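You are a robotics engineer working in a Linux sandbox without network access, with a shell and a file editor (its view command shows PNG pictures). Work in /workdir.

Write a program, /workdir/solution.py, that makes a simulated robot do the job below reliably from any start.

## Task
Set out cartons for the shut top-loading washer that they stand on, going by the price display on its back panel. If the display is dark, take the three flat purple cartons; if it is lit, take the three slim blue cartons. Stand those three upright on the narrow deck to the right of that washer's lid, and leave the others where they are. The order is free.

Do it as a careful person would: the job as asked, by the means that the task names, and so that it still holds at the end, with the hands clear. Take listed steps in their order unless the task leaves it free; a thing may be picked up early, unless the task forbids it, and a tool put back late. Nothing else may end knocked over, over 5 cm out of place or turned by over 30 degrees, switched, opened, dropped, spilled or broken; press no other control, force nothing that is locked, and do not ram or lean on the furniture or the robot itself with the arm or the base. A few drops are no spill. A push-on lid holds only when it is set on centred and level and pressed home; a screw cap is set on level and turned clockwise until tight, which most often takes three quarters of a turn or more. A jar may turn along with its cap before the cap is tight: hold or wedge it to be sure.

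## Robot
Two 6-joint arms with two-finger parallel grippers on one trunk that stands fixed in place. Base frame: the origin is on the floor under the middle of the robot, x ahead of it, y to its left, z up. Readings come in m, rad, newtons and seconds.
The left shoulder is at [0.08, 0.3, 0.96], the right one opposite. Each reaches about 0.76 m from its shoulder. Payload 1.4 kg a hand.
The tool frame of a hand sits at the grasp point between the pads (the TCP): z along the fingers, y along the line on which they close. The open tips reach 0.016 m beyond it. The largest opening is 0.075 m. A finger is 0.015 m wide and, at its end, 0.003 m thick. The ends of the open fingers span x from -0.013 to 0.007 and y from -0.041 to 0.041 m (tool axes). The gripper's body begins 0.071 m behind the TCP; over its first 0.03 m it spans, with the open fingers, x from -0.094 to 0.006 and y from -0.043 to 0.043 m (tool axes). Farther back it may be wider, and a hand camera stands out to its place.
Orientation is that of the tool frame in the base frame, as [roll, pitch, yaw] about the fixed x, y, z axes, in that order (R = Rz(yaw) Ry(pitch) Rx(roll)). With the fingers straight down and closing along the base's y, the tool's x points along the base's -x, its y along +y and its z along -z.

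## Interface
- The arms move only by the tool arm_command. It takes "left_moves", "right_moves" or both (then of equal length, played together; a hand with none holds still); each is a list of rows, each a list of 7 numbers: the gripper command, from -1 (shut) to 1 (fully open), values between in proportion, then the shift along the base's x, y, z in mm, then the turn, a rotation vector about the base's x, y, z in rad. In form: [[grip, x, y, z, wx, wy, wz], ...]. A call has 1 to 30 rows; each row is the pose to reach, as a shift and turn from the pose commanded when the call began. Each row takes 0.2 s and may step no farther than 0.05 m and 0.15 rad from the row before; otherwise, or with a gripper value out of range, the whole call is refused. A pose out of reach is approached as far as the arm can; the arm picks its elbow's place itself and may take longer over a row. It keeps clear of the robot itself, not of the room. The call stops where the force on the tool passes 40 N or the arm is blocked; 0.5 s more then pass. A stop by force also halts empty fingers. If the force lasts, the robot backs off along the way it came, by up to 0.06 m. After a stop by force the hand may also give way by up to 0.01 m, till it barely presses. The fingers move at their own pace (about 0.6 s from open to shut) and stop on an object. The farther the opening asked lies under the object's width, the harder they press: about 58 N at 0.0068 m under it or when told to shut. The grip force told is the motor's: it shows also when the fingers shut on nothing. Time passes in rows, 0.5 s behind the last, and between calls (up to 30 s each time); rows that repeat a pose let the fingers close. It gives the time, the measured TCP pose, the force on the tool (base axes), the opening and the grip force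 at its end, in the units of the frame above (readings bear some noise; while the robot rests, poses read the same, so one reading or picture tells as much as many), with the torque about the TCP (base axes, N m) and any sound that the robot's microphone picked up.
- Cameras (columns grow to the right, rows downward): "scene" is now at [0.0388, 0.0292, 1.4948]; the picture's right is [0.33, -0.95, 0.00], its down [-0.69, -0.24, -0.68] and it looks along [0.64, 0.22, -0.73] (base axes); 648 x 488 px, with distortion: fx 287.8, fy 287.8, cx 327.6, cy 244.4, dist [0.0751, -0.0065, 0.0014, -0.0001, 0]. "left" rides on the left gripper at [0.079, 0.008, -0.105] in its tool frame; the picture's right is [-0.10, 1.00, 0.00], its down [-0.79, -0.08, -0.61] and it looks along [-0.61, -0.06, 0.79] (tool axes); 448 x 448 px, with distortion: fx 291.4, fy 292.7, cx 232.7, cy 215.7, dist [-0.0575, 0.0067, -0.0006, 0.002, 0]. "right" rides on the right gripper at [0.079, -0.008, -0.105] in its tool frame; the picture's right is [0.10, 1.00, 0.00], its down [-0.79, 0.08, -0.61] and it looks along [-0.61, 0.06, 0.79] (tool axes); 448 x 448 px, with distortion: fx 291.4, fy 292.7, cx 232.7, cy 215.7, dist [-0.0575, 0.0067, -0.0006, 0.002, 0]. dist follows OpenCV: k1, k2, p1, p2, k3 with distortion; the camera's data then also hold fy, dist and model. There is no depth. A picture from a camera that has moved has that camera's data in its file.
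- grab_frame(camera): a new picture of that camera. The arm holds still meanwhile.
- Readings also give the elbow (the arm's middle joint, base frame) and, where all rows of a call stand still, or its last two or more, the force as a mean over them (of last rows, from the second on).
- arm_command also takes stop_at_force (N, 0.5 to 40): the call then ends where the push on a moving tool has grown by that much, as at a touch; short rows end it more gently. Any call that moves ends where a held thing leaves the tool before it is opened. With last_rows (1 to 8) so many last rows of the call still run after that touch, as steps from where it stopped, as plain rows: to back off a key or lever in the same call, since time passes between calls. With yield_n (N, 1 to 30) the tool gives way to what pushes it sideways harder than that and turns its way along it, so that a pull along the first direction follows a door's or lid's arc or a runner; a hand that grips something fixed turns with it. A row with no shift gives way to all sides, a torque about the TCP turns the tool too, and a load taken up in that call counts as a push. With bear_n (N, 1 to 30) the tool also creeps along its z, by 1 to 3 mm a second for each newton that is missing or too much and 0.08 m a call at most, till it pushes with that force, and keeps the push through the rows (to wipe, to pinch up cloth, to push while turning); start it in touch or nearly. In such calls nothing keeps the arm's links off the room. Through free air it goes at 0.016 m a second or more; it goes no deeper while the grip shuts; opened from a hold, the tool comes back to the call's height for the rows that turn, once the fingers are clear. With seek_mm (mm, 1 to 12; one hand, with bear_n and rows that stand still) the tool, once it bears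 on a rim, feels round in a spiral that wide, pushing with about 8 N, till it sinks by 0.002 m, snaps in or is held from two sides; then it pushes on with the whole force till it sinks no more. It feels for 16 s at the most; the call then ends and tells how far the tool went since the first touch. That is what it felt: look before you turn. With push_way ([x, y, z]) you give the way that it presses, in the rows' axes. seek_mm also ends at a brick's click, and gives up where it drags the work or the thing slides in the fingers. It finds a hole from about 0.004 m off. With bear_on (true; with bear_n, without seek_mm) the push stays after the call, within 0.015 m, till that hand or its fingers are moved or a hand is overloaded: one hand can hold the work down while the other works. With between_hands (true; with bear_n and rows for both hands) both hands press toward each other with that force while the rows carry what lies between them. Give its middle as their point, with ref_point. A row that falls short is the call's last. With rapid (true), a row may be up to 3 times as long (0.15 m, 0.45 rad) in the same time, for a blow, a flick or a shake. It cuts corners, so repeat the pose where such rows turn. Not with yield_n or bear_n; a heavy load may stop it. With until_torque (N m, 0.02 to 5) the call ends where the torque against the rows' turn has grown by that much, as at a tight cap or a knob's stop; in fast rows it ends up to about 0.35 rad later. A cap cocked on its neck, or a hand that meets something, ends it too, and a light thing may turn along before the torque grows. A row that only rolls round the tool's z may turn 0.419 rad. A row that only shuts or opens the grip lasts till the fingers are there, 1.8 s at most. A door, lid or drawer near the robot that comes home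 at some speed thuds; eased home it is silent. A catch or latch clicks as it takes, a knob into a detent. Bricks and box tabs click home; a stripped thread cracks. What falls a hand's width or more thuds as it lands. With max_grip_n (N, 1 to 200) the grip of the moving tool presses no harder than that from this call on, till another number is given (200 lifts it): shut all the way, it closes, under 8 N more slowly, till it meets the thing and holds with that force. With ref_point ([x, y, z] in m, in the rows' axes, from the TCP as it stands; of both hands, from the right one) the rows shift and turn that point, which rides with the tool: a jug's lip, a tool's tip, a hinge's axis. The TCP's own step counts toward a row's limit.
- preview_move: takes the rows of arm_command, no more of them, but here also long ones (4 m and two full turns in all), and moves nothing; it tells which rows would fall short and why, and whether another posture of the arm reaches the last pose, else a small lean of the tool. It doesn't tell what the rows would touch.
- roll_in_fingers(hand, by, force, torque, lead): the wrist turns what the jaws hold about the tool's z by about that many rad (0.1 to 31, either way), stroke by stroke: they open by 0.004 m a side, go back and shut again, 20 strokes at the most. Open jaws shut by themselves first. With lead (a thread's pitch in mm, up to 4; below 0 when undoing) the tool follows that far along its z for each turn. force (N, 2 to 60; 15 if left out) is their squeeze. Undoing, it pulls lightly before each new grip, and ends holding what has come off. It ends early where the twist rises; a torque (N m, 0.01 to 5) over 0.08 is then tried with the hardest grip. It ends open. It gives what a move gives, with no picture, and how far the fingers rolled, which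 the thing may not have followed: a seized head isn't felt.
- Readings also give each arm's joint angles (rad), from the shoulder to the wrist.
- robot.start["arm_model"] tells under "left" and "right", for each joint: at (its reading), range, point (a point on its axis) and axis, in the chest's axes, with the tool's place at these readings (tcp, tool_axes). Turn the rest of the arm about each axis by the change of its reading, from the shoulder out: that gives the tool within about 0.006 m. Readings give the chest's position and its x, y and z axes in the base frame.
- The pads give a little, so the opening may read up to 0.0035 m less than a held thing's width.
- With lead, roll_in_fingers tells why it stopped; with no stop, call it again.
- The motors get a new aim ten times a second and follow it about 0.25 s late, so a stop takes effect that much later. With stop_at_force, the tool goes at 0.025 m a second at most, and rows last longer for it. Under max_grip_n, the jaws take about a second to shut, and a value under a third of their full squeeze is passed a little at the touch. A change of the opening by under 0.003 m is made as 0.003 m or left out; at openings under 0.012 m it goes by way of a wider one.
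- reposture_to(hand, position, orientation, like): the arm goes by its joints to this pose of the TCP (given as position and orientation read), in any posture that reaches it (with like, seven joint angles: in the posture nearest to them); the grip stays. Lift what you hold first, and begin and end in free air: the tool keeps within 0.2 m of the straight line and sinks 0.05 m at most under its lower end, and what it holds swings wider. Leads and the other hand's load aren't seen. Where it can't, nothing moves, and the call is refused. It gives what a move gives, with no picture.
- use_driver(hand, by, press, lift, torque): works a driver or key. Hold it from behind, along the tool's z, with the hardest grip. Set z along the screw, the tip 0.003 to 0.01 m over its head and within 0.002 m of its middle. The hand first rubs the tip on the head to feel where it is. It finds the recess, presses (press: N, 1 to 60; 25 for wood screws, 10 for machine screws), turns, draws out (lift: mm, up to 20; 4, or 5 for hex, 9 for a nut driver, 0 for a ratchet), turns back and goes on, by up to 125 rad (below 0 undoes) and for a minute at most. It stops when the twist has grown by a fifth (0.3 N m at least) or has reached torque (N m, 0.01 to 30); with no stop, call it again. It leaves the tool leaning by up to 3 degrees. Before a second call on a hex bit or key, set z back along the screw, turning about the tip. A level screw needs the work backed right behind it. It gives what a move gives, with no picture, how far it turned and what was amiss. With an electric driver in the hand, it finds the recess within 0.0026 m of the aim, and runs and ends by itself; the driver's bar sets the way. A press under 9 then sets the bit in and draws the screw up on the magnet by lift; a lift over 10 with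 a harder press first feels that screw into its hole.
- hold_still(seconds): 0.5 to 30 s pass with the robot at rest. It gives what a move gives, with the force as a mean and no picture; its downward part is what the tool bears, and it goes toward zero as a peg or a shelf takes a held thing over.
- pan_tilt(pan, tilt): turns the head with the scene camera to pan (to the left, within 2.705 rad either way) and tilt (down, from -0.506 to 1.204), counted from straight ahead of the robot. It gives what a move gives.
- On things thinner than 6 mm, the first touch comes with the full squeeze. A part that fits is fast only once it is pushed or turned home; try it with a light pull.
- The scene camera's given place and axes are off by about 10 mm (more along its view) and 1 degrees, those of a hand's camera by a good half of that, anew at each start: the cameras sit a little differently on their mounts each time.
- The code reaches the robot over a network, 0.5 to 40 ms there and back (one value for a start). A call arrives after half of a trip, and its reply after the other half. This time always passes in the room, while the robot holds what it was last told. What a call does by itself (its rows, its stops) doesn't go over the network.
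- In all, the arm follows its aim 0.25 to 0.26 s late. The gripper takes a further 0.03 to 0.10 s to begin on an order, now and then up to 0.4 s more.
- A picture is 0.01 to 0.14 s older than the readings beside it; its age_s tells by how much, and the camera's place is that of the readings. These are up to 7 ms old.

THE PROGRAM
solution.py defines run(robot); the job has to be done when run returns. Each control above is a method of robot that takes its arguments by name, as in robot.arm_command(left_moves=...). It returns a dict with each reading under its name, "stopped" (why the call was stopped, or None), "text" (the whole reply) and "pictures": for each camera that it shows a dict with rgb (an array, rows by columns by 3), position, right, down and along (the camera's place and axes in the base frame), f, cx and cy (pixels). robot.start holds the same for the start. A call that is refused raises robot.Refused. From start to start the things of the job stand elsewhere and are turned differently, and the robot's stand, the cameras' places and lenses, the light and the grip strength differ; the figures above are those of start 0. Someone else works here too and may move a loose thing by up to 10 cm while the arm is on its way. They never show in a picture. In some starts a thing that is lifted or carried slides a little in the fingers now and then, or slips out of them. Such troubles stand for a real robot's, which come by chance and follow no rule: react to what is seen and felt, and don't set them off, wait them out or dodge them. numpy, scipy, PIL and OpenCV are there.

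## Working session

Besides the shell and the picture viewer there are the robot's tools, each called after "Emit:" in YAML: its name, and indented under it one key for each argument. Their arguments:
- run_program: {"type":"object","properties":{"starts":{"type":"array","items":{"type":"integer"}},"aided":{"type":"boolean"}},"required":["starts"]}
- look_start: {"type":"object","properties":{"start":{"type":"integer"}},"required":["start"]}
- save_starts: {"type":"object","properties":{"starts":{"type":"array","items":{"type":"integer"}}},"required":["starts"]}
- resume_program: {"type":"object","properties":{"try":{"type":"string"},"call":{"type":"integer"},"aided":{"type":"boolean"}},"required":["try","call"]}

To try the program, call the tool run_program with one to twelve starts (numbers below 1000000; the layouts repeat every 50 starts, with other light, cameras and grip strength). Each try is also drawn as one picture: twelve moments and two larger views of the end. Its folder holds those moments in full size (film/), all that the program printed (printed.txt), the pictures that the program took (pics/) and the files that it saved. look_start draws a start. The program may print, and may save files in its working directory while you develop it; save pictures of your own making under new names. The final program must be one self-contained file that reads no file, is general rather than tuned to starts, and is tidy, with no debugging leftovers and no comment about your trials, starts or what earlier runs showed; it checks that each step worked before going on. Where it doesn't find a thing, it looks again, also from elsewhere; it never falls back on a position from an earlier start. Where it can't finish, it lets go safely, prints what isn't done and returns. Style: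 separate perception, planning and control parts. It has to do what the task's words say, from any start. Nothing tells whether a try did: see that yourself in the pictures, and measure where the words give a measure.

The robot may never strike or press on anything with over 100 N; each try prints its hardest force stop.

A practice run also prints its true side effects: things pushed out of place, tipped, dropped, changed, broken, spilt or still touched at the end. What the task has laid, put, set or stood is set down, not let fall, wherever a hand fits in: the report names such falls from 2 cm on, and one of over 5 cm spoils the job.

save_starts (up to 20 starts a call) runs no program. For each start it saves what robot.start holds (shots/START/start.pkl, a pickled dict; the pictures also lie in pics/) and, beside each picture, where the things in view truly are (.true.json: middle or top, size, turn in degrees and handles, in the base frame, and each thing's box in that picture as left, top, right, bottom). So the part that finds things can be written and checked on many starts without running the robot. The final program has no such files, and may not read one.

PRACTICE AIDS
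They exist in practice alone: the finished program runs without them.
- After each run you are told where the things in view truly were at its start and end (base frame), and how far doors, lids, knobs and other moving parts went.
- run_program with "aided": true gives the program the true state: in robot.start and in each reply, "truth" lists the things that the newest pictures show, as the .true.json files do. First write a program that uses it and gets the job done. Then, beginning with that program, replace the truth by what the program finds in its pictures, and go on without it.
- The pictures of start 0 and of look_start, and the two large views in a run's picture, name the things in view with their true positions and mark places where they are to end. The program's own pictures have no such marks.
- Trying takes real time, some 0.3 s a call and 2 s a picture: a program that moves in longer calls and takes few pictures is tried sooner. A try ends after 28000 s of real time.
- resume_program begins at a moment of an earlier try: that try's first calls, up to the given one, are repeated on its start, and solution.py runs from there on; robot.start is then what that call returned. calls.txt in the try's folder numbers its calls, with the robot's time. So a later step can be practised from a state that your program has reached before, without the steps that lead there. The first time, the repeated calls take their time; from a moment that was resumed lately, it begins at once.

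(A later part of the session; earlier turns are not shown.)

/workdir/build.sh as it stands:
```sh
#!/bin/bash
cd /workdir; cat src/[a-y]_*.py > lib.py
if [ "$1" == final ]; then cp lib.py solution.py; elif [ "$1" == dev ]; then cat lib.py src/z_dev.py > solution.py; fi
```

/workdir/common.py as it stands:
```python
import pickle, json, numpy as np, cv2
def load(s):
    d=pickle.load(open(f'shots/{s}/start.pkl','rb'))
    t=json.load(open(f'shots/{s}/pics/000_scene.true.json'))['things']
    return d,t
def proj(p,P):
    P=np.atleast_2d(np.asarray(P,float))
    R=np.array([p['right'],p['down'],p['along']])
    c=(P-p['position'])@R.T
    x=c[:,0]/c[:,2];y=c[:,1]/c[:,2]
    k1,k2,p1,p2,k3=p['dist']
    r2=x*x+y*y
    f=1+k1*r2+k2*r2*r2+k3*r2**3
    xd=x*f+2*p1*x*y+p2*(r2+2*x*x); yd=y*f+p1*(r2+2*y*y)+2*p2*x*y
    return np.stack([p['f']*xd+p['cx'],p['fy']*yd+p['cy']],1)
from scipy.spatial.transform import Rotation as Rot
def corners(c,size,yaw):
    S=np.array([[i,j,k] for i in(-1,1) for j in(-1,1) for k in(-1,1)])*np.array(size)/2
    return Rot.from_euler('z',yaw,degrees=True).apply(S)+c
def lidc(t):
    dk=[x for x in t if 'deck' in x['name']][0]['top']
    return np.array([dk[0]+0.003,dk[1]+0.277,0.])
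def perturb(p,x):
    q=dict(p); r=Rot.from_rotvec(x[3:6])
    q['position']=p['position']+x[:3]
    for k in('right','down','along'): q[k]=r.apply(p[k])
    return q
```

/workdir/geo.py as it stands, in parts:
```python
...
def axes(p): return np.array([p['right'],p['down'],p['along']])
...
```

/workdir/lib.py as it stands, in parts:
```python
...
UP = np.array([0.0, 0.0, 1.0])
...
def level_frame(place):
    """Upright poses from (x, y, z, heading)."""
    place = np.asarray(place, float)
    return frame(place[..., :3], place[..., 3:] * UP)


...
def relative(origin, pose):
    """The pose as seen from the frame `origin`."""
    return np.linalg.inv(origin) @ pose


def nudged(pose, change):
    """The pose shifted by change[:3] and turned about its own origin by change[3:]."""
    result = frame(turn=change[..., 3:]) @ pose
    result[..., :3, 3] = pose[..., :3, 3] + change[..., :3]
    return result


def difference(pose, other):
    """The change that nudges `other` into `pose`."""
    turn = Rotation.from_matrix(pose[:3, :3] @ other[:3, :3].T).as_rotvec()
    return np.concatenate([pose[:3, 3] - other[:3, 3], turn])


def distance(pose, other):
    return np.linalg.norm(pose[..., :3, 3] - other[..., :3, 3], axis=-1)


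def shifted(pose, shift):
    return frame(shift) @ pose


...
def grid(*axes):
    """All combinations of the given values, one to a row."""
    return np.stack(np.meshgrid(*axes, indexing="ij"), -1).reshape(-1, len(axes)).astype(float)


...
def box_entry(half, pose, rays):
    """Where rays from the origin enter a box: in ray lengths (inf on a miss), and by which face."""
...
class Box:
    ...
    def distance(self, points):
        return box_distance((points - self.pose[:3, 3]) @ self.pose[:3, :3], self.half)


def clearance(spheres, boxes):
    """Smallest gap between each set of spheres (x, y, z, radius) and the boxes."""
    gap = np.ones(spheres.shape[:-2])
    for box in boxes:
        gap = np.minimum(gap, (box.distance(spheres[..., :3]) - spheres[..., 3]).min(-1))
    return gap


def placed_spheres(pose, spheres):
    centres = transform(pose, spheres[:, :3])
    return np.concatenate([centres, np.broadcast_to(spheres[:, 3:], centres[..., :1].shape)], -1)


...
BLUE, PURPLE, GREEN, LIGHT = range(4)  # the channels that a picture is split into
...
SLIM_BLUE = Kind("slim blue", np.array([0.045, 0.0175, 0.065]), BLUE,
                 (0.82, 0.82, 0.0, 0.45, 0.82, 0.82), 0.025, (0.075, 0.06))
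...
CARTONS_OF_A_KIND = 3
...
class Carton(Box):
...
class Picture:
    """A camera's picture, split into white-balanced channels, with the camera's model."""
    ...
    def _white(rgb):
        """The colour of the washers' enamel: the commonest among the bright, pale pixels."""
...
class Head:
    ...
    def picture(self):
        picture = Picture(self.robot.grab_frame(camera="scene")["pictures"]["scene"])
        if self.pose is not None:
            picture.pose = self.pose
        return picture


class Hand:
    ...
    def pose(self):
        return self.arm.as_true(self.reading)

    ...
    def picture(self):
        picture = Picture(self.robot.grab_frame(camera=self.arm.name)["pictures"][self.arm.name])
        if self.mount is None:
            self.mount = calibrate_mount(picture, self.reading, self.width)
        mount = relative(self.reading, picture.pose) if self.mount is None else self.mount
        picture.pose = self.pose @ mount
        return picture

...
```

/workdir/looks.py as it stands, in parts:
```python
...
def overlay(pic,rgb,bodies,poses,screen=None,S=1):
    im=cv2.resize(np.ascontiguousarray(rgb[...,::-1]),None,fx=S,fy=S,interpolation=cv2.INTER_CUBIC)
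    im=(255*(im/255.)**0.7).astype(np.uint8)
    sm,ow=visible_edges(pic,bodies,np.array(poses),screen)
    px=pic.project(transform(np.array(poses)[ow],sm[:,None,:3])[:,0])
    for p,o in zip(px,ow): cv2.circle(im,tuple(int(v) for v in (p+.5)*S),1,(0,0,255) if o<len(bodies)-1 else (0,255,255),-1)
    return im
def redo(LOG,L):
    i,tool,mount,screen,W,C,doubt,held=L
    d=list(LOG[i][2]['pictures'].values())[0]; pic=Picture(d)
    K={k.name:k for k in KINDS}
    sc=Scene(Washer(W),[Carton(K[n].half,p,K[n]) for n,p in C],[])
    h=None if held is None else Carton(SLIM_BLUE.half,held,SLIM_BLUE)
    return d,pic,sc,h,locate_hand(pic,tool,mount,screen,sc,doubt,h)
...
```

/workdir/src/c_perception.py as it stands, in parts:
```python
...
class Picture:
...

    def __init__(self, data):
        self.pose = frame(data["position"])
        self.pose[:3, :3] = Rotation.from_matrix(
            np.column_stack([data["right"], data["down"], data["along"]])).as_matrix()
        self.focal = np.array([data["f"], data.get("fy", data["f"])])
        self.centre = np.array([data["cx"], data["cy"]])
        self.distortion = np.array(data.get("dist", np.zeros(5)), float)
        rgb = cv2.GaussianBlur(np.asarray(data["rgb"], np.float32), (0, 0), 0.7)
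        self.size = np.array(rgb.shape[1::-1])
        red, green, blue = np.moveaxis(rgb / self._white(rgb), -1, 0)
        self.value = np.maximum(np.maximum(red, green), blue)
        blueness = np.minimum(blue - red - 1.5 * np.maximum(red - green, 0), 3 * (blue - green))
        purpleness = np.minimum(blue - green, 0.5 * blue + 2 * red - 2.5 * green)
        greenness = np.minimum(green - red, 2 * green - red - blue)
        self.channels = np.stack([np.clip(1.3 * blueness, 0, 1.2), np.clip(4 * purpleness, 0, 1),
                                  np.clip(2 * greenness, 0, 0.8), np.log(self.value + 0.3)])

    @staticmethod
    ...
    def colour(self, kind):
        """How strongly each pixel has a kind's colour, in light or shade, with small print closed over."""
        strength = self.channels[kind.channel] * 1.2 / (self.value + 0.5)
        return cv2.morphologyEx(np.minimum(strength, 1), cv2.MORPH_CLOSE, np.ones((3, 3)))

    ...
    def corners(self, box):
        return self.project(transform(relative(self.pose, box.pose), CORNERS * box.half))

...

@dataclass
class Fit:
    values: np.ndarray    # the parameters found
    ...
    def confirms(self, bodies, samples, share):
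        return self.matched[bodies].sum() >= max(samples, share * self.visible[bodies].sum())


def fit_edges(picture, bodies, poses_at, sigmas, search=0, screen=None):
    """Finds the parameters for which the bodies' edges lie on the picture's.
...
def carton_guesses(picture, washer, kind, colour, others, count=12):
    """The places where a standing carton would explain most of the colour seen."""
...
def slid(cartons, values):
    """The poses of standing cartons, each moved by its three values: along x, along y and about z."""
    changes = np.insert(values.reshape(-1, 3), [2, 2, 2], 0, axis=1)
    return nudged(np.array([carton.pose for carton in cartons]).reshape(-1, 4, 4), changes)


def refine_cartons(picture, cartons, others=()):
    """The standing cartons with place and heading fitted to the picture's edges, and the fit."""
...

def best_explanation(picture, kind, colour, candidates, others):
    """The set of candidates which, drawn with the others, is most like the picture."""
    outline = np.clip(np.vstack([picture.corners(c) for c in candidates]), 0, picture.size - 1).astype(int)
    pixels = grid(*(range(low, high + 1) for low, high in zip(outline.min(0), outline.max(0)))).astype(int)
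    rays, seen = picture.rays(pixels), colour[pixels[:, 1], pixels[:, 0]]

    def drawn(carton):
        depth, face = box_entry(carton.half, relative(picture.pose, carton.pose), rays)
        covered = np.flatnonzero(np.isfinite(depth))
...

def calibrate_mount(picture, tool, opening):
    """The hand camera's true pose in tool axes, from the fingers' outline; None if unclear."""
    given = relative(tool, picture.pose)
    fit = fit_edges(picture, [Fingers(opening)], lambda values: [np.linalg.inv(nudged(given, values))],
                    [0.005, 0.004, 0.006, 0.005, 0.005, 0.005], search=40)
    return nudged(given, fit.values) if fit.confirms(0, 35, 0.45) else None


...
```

```bash
cd /workdir; export OMP_NUM_THREADS=1; cat > t_chan.py <<'E'
from looks import *
import glob
np.set_printoptions(suppress=True,linewidth=200,precision=2)
FITS=[]; of=lib.fit_edges
def spy(*a,**k): r=of(*a,**k); FITS.append(r); return r
lib.fit_edges=spy
oi=Picture.__init__
def variant(mode):
    def init(self,data):
        oi(self,data)
        if mode:
            rgb=cv2.GaussianBlur(np.asarray(data['rgb'],np.float32),(0,0),0.7); r,g,b=np.moveaxis(rgb/self._white(rgb),-1,0)
            bl=np.minimum(b-r-1.5*np.maximum(r-g,0),3*(b-g))
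            self.channels[0]=np.clip(mode[0]*bl/(self.value+mode[1]),0,1.5)
    Picture.__init__=init
data=[(r,*pickle.load(open(r+'/log.pkl','rb'))) for r in sorted(glob.glob('runs/01[01]_*'))]
for mode in eval(sys.argv[1]):
    variant(mode); sh=[]
    for r,LOG,LOOKS in data:
        for L in LOOKS:
            d,pic,sc,h,res=redo(LOG,L); f=FITS[-1]
            for k,c in enumerate(sc.cartons+([h] if h else [])):
                if c.kind is SLIM_BLUE and f.visible[k+1]>30: sh.append(f.matched[k+1]/f.visible[k+1])
    print(mode,len(sh),np.mean(sh).round(3),np.percentile(sh,[0,2,5,10,25,50]))
E
python t_chan.py "[None,(1.3,0.1),(1.5,0.2)]" & python t_chan.py "[(1.8,0.35),(2.2,0.2),(1.3,0.03)]"; wait
```

```text
None 227 0.786 [0.   0.24 0.43 0.52 0.67 0.83]
(1.3, 0.1) 226 0.824 [0.44 0.53 0.59 0.65 0.74 0.83]
(1.5, 0.2) 226 0.823 [0.08 0.52 0.59 0.65 0.73 0.84]
(1.8, 0.35) 225 0.835 [0.08 0.54 0.59 0.66 0.75 0.85]
(2.2, 0.2) 225 0.843 [0.54 0.56 0.62 0.69 0.75 0.86]
(1.3, 0.03) 226 0.824 [0.04 0.56 0.59 0.64 0.75 0.84]
```

```bash
cd /workdir; export OMP_NUM_THREADS=1; cp -r src w/src_v1; cat t_scene.py; python - <<'E'
p='src/c_perception.py'; s=open(p).read()
def rep(a,b):
    global s
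    assert s.count(a)==1,(s.count(a),a)
    s=s.replace(a,b)
rep('''        self.channels = np.stack([np.clip(1.3 * blueness, 0, 1.2), np.clip(4 * purpleness, 0, 1),
                                  np.clip(2 * greenness, 0, 0.8), np.log(self.value + 0.3)])
''','''        self.hues = np.clip(1.3 * blueness, 0, 1.2), np.clip(4 * purpleness, 0, 1)
        saturation = np.clip(2.2 * blueness / (self.value + 0.2), 0, 1.5)  # also tells a carton in deep shade
        self.channels = np.stack([saturation if close_up else self.hues[BLUE], self.hues[PURPLE],
                                  np.clip(2 * greenness, 0, 0.8), np.log(self.value + 0.3)])
''')
rep("def __init__(self, data):","def __init__(self, data, close_up=False):")
rep("strength = self.channels[kind.channel] * 1.2","strength = self.hues[kind.channel] * 1.2")
i=s.index("def best_explanation"); j=s.index("def calibrate_mount")
s=s[:i]+'''def best_explanation(picture, kind, colour, expected, candidates, others):
    """The cartons which, drawn with the others, are most like the picture.

    A candidate has to earn its place by what it explains; an expected one stays unless it is contradicted.
    """
    outline = np.vstack([picture.corners(carton) for carton in (*expected, *candidates)])
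    outline = np.clip(outline, 0, picture.size - 1).astype(int)
    stride = 1 + np.ptp(outline, axis=0).max() // 250
    pixels = grid(*(range(low, high + 1, stride) for low, high in zip(outline.min(0), outline.max(0)))).astype(int)
    rays, seen = picture.rays(pixels), colour[pixels[:, 1], pixels[:, 0]]

    def drawn(carton):
        depth, face = box_entry(carton.half, relative(picture.pose, carton.pose), rays)
        covered = np.flatnonzero(np.isfinite(depth))
        shade = np.array(kind.shades)[face[covered]] * (carton.kind is kind)
        return covered, depth[covered], (seen[covered] - shade) ** 2

    def price(carton):
        scale = picture.focal[0] / (stride * distance(picture.pose, carton.pose))
        return 4 * kind.half[0] * kind.half[1] * (scale * kind.shades[4]) ** 2 * (-0.05 if carton in expected else 0.1)

    layers = {carton: drawn(carton) for carton in (*expected, *candidates, *others)}

    def misfit(chosen):
        nearest, errors = np.full(len(rays), np.inf), seen ** 2
        for covered, depth, error in (layers[carton] for carton in (*chosen, *others)):
            front = depth < nearest[covered]
            nearest[covered[front]], errors[covered[front]] = depth[front], error[front]
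        return errors.sum() + sum(map(price, chosen))

    def completed(kept):
        """These cartons with the one more that suits them best, if any does."""
        fitting = [carton for carton in (*expected, *candidates)
                   if clearance(placed_spheres(carton.pose, kind.spheres), (*kept, *others)) > -0.006]
        return min([kept, *(kept + [carton] for carton in fitting)], key=misfit)

    def improved(chosen):
        for _ in range(2 * CARTONS_OF_A_KIND):
            chosen = completed(chosen[1:])
            chosen = completed(chosen) if len(chosen) < CARTONS_OF_A_KIND else chosen
        return chosen

    return sorted(min(improved([]), improved(list(expected)), key=misfit), key=lambda carton: carton.pose[1, 3])


def find_cartons(picture, washer, kind, expected=(), others=()):
    """The cartons of one kind that stand on the washer; `others` may hide parts of them."""
    colour = picture.colour(kind)
    expected = refine_cartons(picture, expected, others)[0] if expected else []
    candidates, chosen = [], []
    for turn in range(CARTONS_OF_A_KIND + 2):  # look for one more, or for one anew, given the rest
        given = [*others, *(chosen if len(chosen) < CARTONS_OF_A_KIND else np.roll(chosen, turn)[1:])]
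        for place in carton_guesses(picture, washer, kind, colour, given):
            refined, _ = refine_cartons(picture, [Carton(kind.half, level_frame(place), kind)], given)
            candidates += filter(washer.supports, refined)
        if candidates or expected:
            chosen = best_explanation(picture, kind, colour, expected, candidates, others)
    if not chosen:
        return []
    cartons, fit = refine_cartons(picture, chosen, others)
    return [carton for index, carton in enumerate(cartons)
            if fit.confirms(index, 0 if chosen[index] in expected else 12, 0.3)]


'''+s[j:]
i=s.index("@dataclass\nclass Sighting")
s=s[:i]+'''def locate_load(picture, mount, screen, kind, hold):
    """The tool's pose in the axes of the held carton, which may have slid from `hold`; None if it isn't seen."""
    def fitted(slide):
        def hold_at(values):
            return nudged(shifted(hold, slide * UP), values)

        fit = fit_edges(picture, [kind], lambda values: [np.linalg.inv(hold_at(values) @ mount)],
                        [0.008, 0.002, 0.005, 0.02, 0.12, 0.05], 16, screen)
        return hold_at(fit.values), fit, fit.matched[0] - 0.3 * fit.visible[0] - 100 * abs(slide)

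    found, result, _ = max(map(fitted, np.arange(-0.006, 0.04, 0.006)), key=lambda option: option[2])
    return found if result.confirms(0, 20, 0.45) else None


@dataclass
class Sighting:
    """What a hand's camera tells."""
    tool: np.ndarray   # the tool's true pose, or None if the surroundings were not recognised
    cartons: dict      # the pose of each standing carton that was recognised
    hold: np.ndarray   # the tool in the axes of the held carton, or None if none was recognised


def locate_hand(picture, tool, mount, screen, scene, doubt, held=None):
    """Fits the tool's true pose, and the cartons' poses, to a picture of the hand's camera.

    `screen` holds the hand's own spheres, `doubt` says how far (m, rad) the tool may be from the
    given pose, and `held` is the carton in the fingers, with its pose in tool axes.
    """
    screen = placed_spheres(np.linalg.inv(mount), screen)
    bodies, load, hold = [Washer, *(carton.kind for carton in scene.cartons)], [], None
    if held:
        hold = locate_load(picture, mount, screen, held.kind, np.linalg.inv(held.pose))
        bodies.append(held.kind)
        load.append(relative(mount, held.pose if hold is None else np.linalg.inv(hold)))

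    def poses_at(values):
        poses = np.array([scene.washer.pose, *slid(scene.cartons, values[6:])])
        return [*relative(nudged(tool, values[:6]) @ mount, poses), *load]

    sigmas = [*np.repeat(doubt, 3), *[0.003, 0.003, 0.06] * len(scene.cartons)]
    search = round(2.5 * picture.focal[0] * np.hypot(doubt[0] / 0.15, doubt[1]))
    fit = fit_edges(picture, bodies, poses_at, sigmas, search, screen)
    poses = slid(scene.cartons, fit.values[6:])
    return Sighting(
        nudged(tool, fit.values[:6]) if fit.confirms(slice(1 + len(scene.cartons)), 40, 0.45) else None,
        {carton: poses[index] for index, carton in enumerate(scene.cartons) if fit.confirms(1 + index, 20, 0.45)},
        hold)


'''
open(p,'w').write(s)
E
./build.sh; sed -i 's/pic=Picture(d)/pic=Picture(d,True)/' looks.py
cat > t_load.py <<'E'
from looks import *
import glob,time
np.set_printoptions(suppress=True,linewidth=200,precision=1)
for r in sorted(glob.glob(sys.argv[1])):
    LOG,LOOKS=pickle.load(open(r+'/log.pkl','rb')); out=r[5:]
    for L in LOOKS:
        if L[7] is None: continue
        d,pic,sc,h,res=redo(LOG,L)
        e=None if res.hold is None else (difference(res.hold,np.linalg.inv(h.pose))*np.repeat((1000,57.3),3)).round().astype(int)
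        out+=f' | {L[0]} {"" if res.tool is not None else "NOTOOL"}{None if e is None else e[[0,2,4]]}'
    print(out)
E
python t_load.py 'runs/01[01]_*'; python looks.py 011_start6 22 62 64 87 111 113
```

```text
from lib import *
import common,time,sys,pickle,os,glob
np.set_printoptions(suppress=True,linewidth=200,precision=1)
def things(r):
    t=r['truth']; return t['things'] if isinstance(t,dict) else t
def cases():
    if os.path.exists('w/cases.pkl'): return pickle.load(open('w/cases.pkl','rb'))
    out=[]
    for s in range(60):
        d,t=common.load(s); r=locate_washer(Picture(d['pictures']['scene']))
        sp=np.vstack([Arm(n,g).spheres(np.delete(d[n+'_joint angles'],2),.075) for n,g in(('left',1),('right',-1))])
        out.append((s,d['pictures']['scene'],t,r[0].pose,r[1],sp))
    for f in sorted(glob.glob('runs/008*')):
        r=[r for n,k,r in pickle.load(open(f+'/log.pkl','rb')) if n=='grab_frame' and k['camera']=='scene'][0]
        w=locate_washer(Picture(r['pictures']['scene'])); out.append((f[5:],r['pictures']['scene'],things(r),w[0].pose,w[1],np.zeros((0,4))))
    pickle.dump(out,open('w/cases.pkl','wb')); return out
E=[];EP=[];nq=[];t0=time.time()
for s,pic,t,Wp,cam,sp in cases():
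    P=Picture(pic); P.pose=cam; W=Washer(Wp); sh=W.pose[:3,3]-common.lidc(t)
    B=find_cartons(P,W,SLIM_BLUE); Q=find_cartons(P,W,FLAT_PURPLE,B); out=[]; nq.append(len(Q))
    scr=placed_spheres(np.linalg.inv(cam),sp)
    for name,F,acc in(('dye catcher box',B,E),('dryer sheet box',Q,EP)):
        T=[b for b in t if b['name']==name]
        for b in T:
            hid=behind_spheres(transform(relative(cam,level_frame([*(b['centre']+sh),np.radians(b['yaw'])])),CORNERS*SLIM_BLUE.half),scr).any()
            if hid: continue
            c=min(F,key=lambda c:np.linalg.norm(c.pose[:2,3]-sh[:2]-b['centre'][:2]),default=None)
            e=None
            if c is not None:
                pl=place_of(c.pose); e=np.r_[1000*(pl[:2]-sh[:2]-b['centre'][:2]),(np.degrees(pl[3])-b['yaw']+90*(F is B))%180-90]
            if e is None or abs(e[:2]).max()>45: out.append(name[:3]+' MISSING'); continue
            acc.append(e)
            if abs(e).max()>(5 if F is B else 15): out.append((name[:3],e))
    if out: print(s,len(B),len(Q),*out)
print(np.median(E,0),np.median(np.abs(E),0),np.median(np.abs(EP),0),np.bincount(nq),(time.time()-t0)/66)
010_start0 | 28 [-4 10  1] | 31 [-1 17  2] | 54 [3 0 3] | 56 [2 1 2] | 81 [ 3 -1  1] | 83 [ 3 12 -1]
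010_start36 | 28 [-3  1  1] | 30 [ 2 12  1] | 53 [1 0 1] | 55 [2 8 1]
011_start1 | 26 [1 0 0] | 28 [ 0 -1 -1] | 51 [ 0 -1  0] | 53 [1 0 0] | 75 [2 1 2] | 77 [2 4 1] | 102 [0 0 2] | 105 [ 2 -1  2]
011_start2 | 25 [0 0 1] | 27 [2 1 1] | 49 [3 0 1] | 51 [2 1 1] | 76 [3 0 3] | 79 [2 0 1]
011_start3 | 28 [1 0 1] | 30 [ 1 -1 -1] | 53 [ 0 17  3] | 55 [ 3 17  3] | 80 [2 1 3] | 82 [2 0 2]
011_start4 | 29 [ 3 -1  1] | 31 [3 0 1] | 53 [ 1 -1  2] | 55 [ 6 15  2] | 78 [-6 20  0] | 80 [ 3 22  4] | 105 [1 0 3] | 107 [1 0 1]
011_start5 | 27 [0 0 1] | 29 [2 2 1] | 53 [0 0 1] | 55 [3 2 1] | 75 [-2  0  2] | 78 [1 0 0]
011_start6 | 38 [0 1 1] | 40 [3 1 3] | 62 [ 0  1 -1] | 64 [ 2  6 -1] | 87 [-7  0  2] | 89 [ 6 16  3] | 111 [ 9 22  3] | 113 [-1 23 -1]
```

View /workdir/w/looks.png

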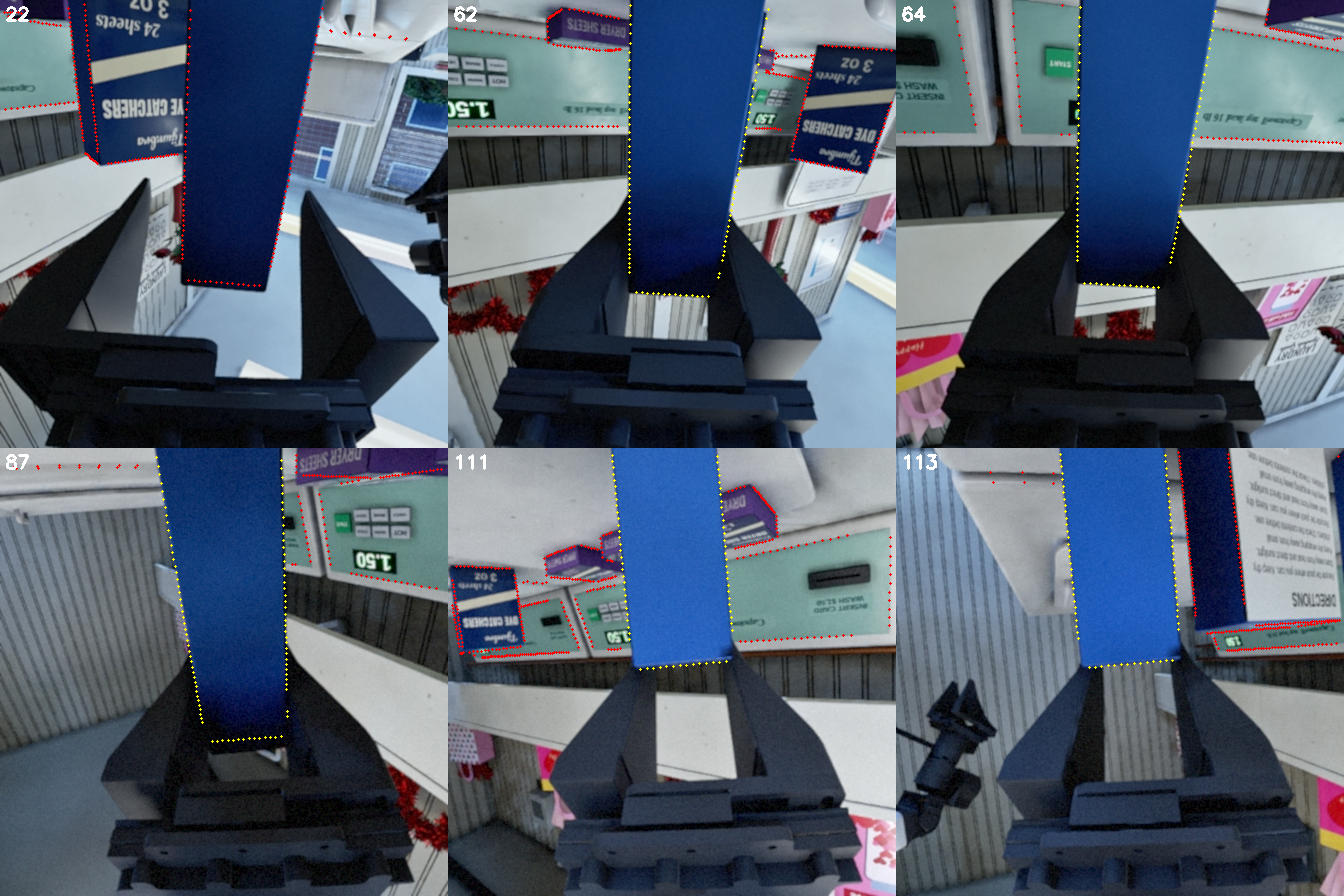

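```bash
cd /workdir; export OMP_NUM_THREADS=1; cat > t_load.py <<'E'
from looks import *
import glob,time
np.set_printoptions(suppress=True,linewidth=200,precision=1)
for r in sorted(glob.glob(sys.argv[1])):
    LOG,LOOKS=pickle.load(open(r+'/log.pkl','rb')); out=r[5:]
    for L in LOOKS:
        if L[7] is None: continue
        d,pic,sc,h,res=redo(LOG,L)
        if res.hold is None: out+=f' | {L[0]} None'; continue
        e=(difference(res.hold,np.linalg.inv(h.pose))*np.repeat((1000,57.3),3)).round().astype(int)
        c=(res.tool if res.tool is not None else L[1])@np.linalg.inv(res.hold)
        T=[t for t in LOG[L[0]][2].get('truth',[]) if 'dye' in t['name']]
        t=min(T,key=lambda t:np.linalg.norm(t['centre']-c[:3,3]),default=None)
        out+=f' | {L[0]} {"" if res.tool is not None else "NOTOOL"} s{e[2]} z{1000*c[2,3]:.0f}'+(f'/{1000*t["centre"][2]:.0f}' if t else '')
    print(out)
E
python t_load.py 'runs/01[01]_*'
```

```text
010_start0 | 28  s10 z987/1001 | 31  s17 z993/1011 | 54  s0 z990/991 | 56  s1 z1003/1004 | 81  s-1 z1011/1009 | 83  s12 z993/991
010_start36 | 28  s1 z985/986 | 30  s12 z994/1005 | 53  s0 z986/988 | 55  s8 z994/996
011_start1 | 26  s0 z1008/1005 | 28  s-1 z1002/1001 | 51  s-1 z1009/1008 | 53  s0 z1015/1010 | 75  s1 z1003/1004 | 77  s4 z985/991 | 102  s0 z993/993 | 105  s-1 z1002/1003
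011_start2 | 25  s0 z991/991 | 27  s1 z1005/1005 | 49  s0 z1000/1001 | 51  s1 z1006/1006 | 76  s0 z997/997 | 79  s0 z1007/1005
011_start3 | 28  s0 z993/993 | 30  s-1 z1006/1006 | 53  s17 z973/990 | 55  s17 z985/1001 | 80  s1 z994/995 | 82  s0 z1008/1008
011_start4 | 29  s-1 z1009/1006 | 31  s0 z997/993 | 53  s-1 z1008/1006 | 55  s15 z993/992 | 78  s20 z983/1004 | 80  s22 z982/1003 | 105  s0 z999/998 | 107  s0 z1005/1005
011_start5 | 27  s0 z992/993 | 29  s2 z998/997 | 53  s0 z993/993 | 55  s2 z1003/1004 | 75  s0 z1000/1000 | 78  s0 z1002/1001
011_start6 | 38  s1 z1005/1005 | 40  s1 z1004/1002 | 62  s1 z986/986 | 64  s6 z1001/1001 | 87  s0 z994/993 | 89  s16 z981/994 | 111  s22 z984/984 | 113  s23 z981/981
```

```bash
cd /workdir; export OMP_NUM_THREADS=1; cat > tops.py <<'E'
from looks import *
ims=[]
for a in sys.argv[1:]:
    r,i=a.split(':'); LOG,LOOKS=pickle.load(open(f'runs/{r}/log.pkl','rb'))
    L=[L for L in LOOKS if L[0]==int(i)][0]; d,pic,sc,h,res=redo(LOG,L); mount,screen=L[2:4]
    im=overlay(pic,(255*(d['rgb']/255.)**.7).astype(np.uint8),[h.kind],[relative(mount,np.linalg.inv(res.hold) if res.hold is not None else h.pose)],placed_spheres(np.linalg.inv(mount),screen))
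    ch=np.repeat((pic.channels[0]*160).clip(0,255).astype(np.uint8)[...,None],3,2)
    ims.append(np.vstack([im[120:360,130:330],ch[120:360,130:330]]))
cv2.imwrite('w/looks.png',np.hstack(ims))
E
python tops.py 010_start0:28 010_start0:31 010_start36:30 011_start3:53 011_start4:78 011_start6:89 011_start4:55
```

```text
(no output)
```

View /workdir/w/looks.png

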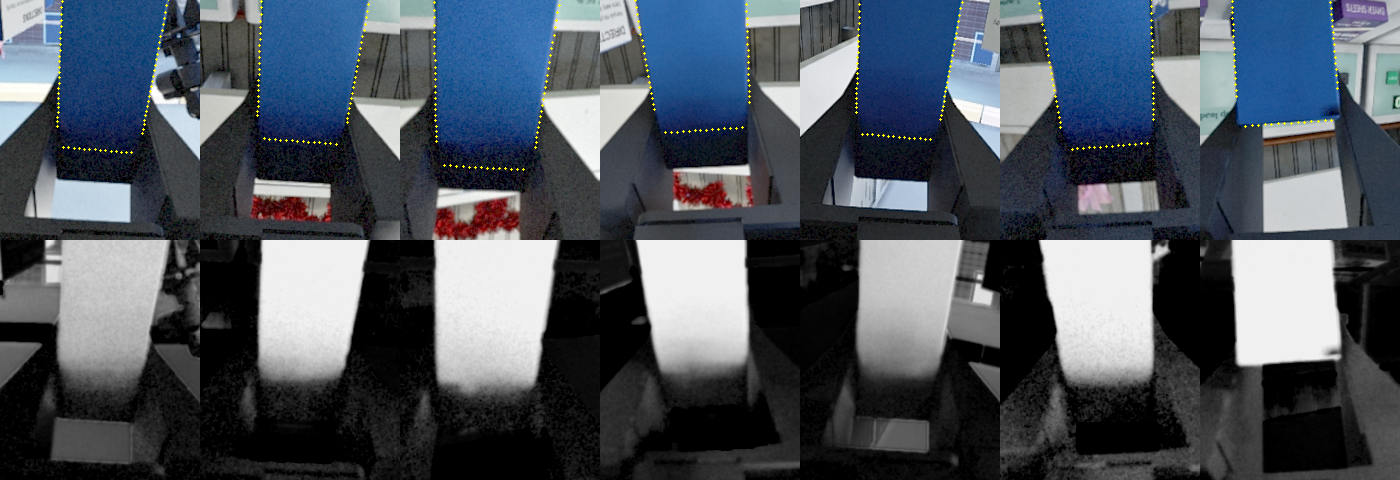

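```bash
cd /workdir; export OMP_NUM_THREADS=1; cat > t_chan.py <<'E'
from looks import *
import glob
np.set_printoptions(suppress=True,linewidth=200,precision=2)
FITS=[]; of=lib.fit_edges
def spy(*a,**k): r=of(*a,**k); FITS.append(r); return r
lib.fit_edges=spy
oi=Picture.__init__
def variant(mode):
    def init(self,data,c=False):
        oi(self,data,c)
        if mode:
            rgb=cv2.GaussianBlur(np.asarray(data['rgb'],np.float32),(0,0),0.7); r,g,b=np.moveaxis(rgb/self._white(rgb),-1,0)
            self.channels[0]=mode[0]*self.channels[0]-mode[1]*np.log(r+mode[2])
    Picture.__init__=init
data=[(r,*pickle.load(open(r+'/log.pkl','rb'))) for r in sorted(glob.glob('runs/01[01]_*'))]
for mode in eval(sys.argv[1]):
    variant(mode); sh=[]; ez=[]; ex=[]
    for r,LOG,LOOKS in data:
        for L in LOOKS:
            d,pic,sc,h,res=redo(LOG,L); f=FITS[-1]
            for k,c in enumerate(sc.cartons):
                if c.kind is SLIM_BLUE and f.visible[k+1]>30: sh.append(f.matched[k+1]/f.visible[k+1])
            if h and res.hold is not None and res.tool is not None:
                c=res.tool@np.linalg.inv(res.hold); T=[t for t in LOG[L[0]][2].get('truth',[]) if 'dye' in t['name']]
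                t=min(T,key=lambda t:np.linalg.norm(t['centre']-c[:3,3])); ez.append(1000*(c[2,3]-t['centre'][2]))
    print(mode,len(sh),np.mean(sh).round(3),np.percentile(sh,[0,2,5,10,25,50]),len(ez),np.sort(ez)[[0,1,2,3,4,len(ez)//2,-3,-2,-1]].round(),flush=True)
E
python t_chan.py "[None,(0.5,0.6,0.1),(0,0.8,0.1)]" & python t_chan.py "[(0.35,0.5,0.05),(0.6,0.5,0.05),(0.4,0.35,0.1)]"; wait
```

```text
None 173 0.845 [0.54 0.56 0.62 0.67 0.75 0.86] 52 [-21. -21. -18. -17. -16.  -0.   3.   4.   5.]
(0.35, 0.5, 0.05) 174 0.86 [0.48 0.58 0.64 0.67 0.75 0.9 ] 52 [-5. -2. -1. -1. -1.  1.  6.  7. 12.]
(0.5, 0.6, 0.1) 174 0.859 [0.38 0.57 0.63 0.68 0.75 0.89] 52 [-5. -2. -1. -1. -1.  1.  6.  7. 12.]
(0.6, 0.5, 0.05) 174 0.861 [0.48 0.57 0.62 0.67 0.77 0.9 ] 52 [-5. -5. -2. -1. -1.  1.  5.  6.  7.]
(0, 0.8, 0.1) 174 0.844 [0.23 0.51 0.59 0.64 0.73 0.89] 51 [-5. -2. -1. -1. -1.  2.  6. 11. 14.]
(0.4, 0.35, 0.1) 174 0.85 [0.4  0.58 0.62 0.66 0.75 0.88] 52 [-5. -2. -1. -1. -1.  1.  5.  6.  8.]
```

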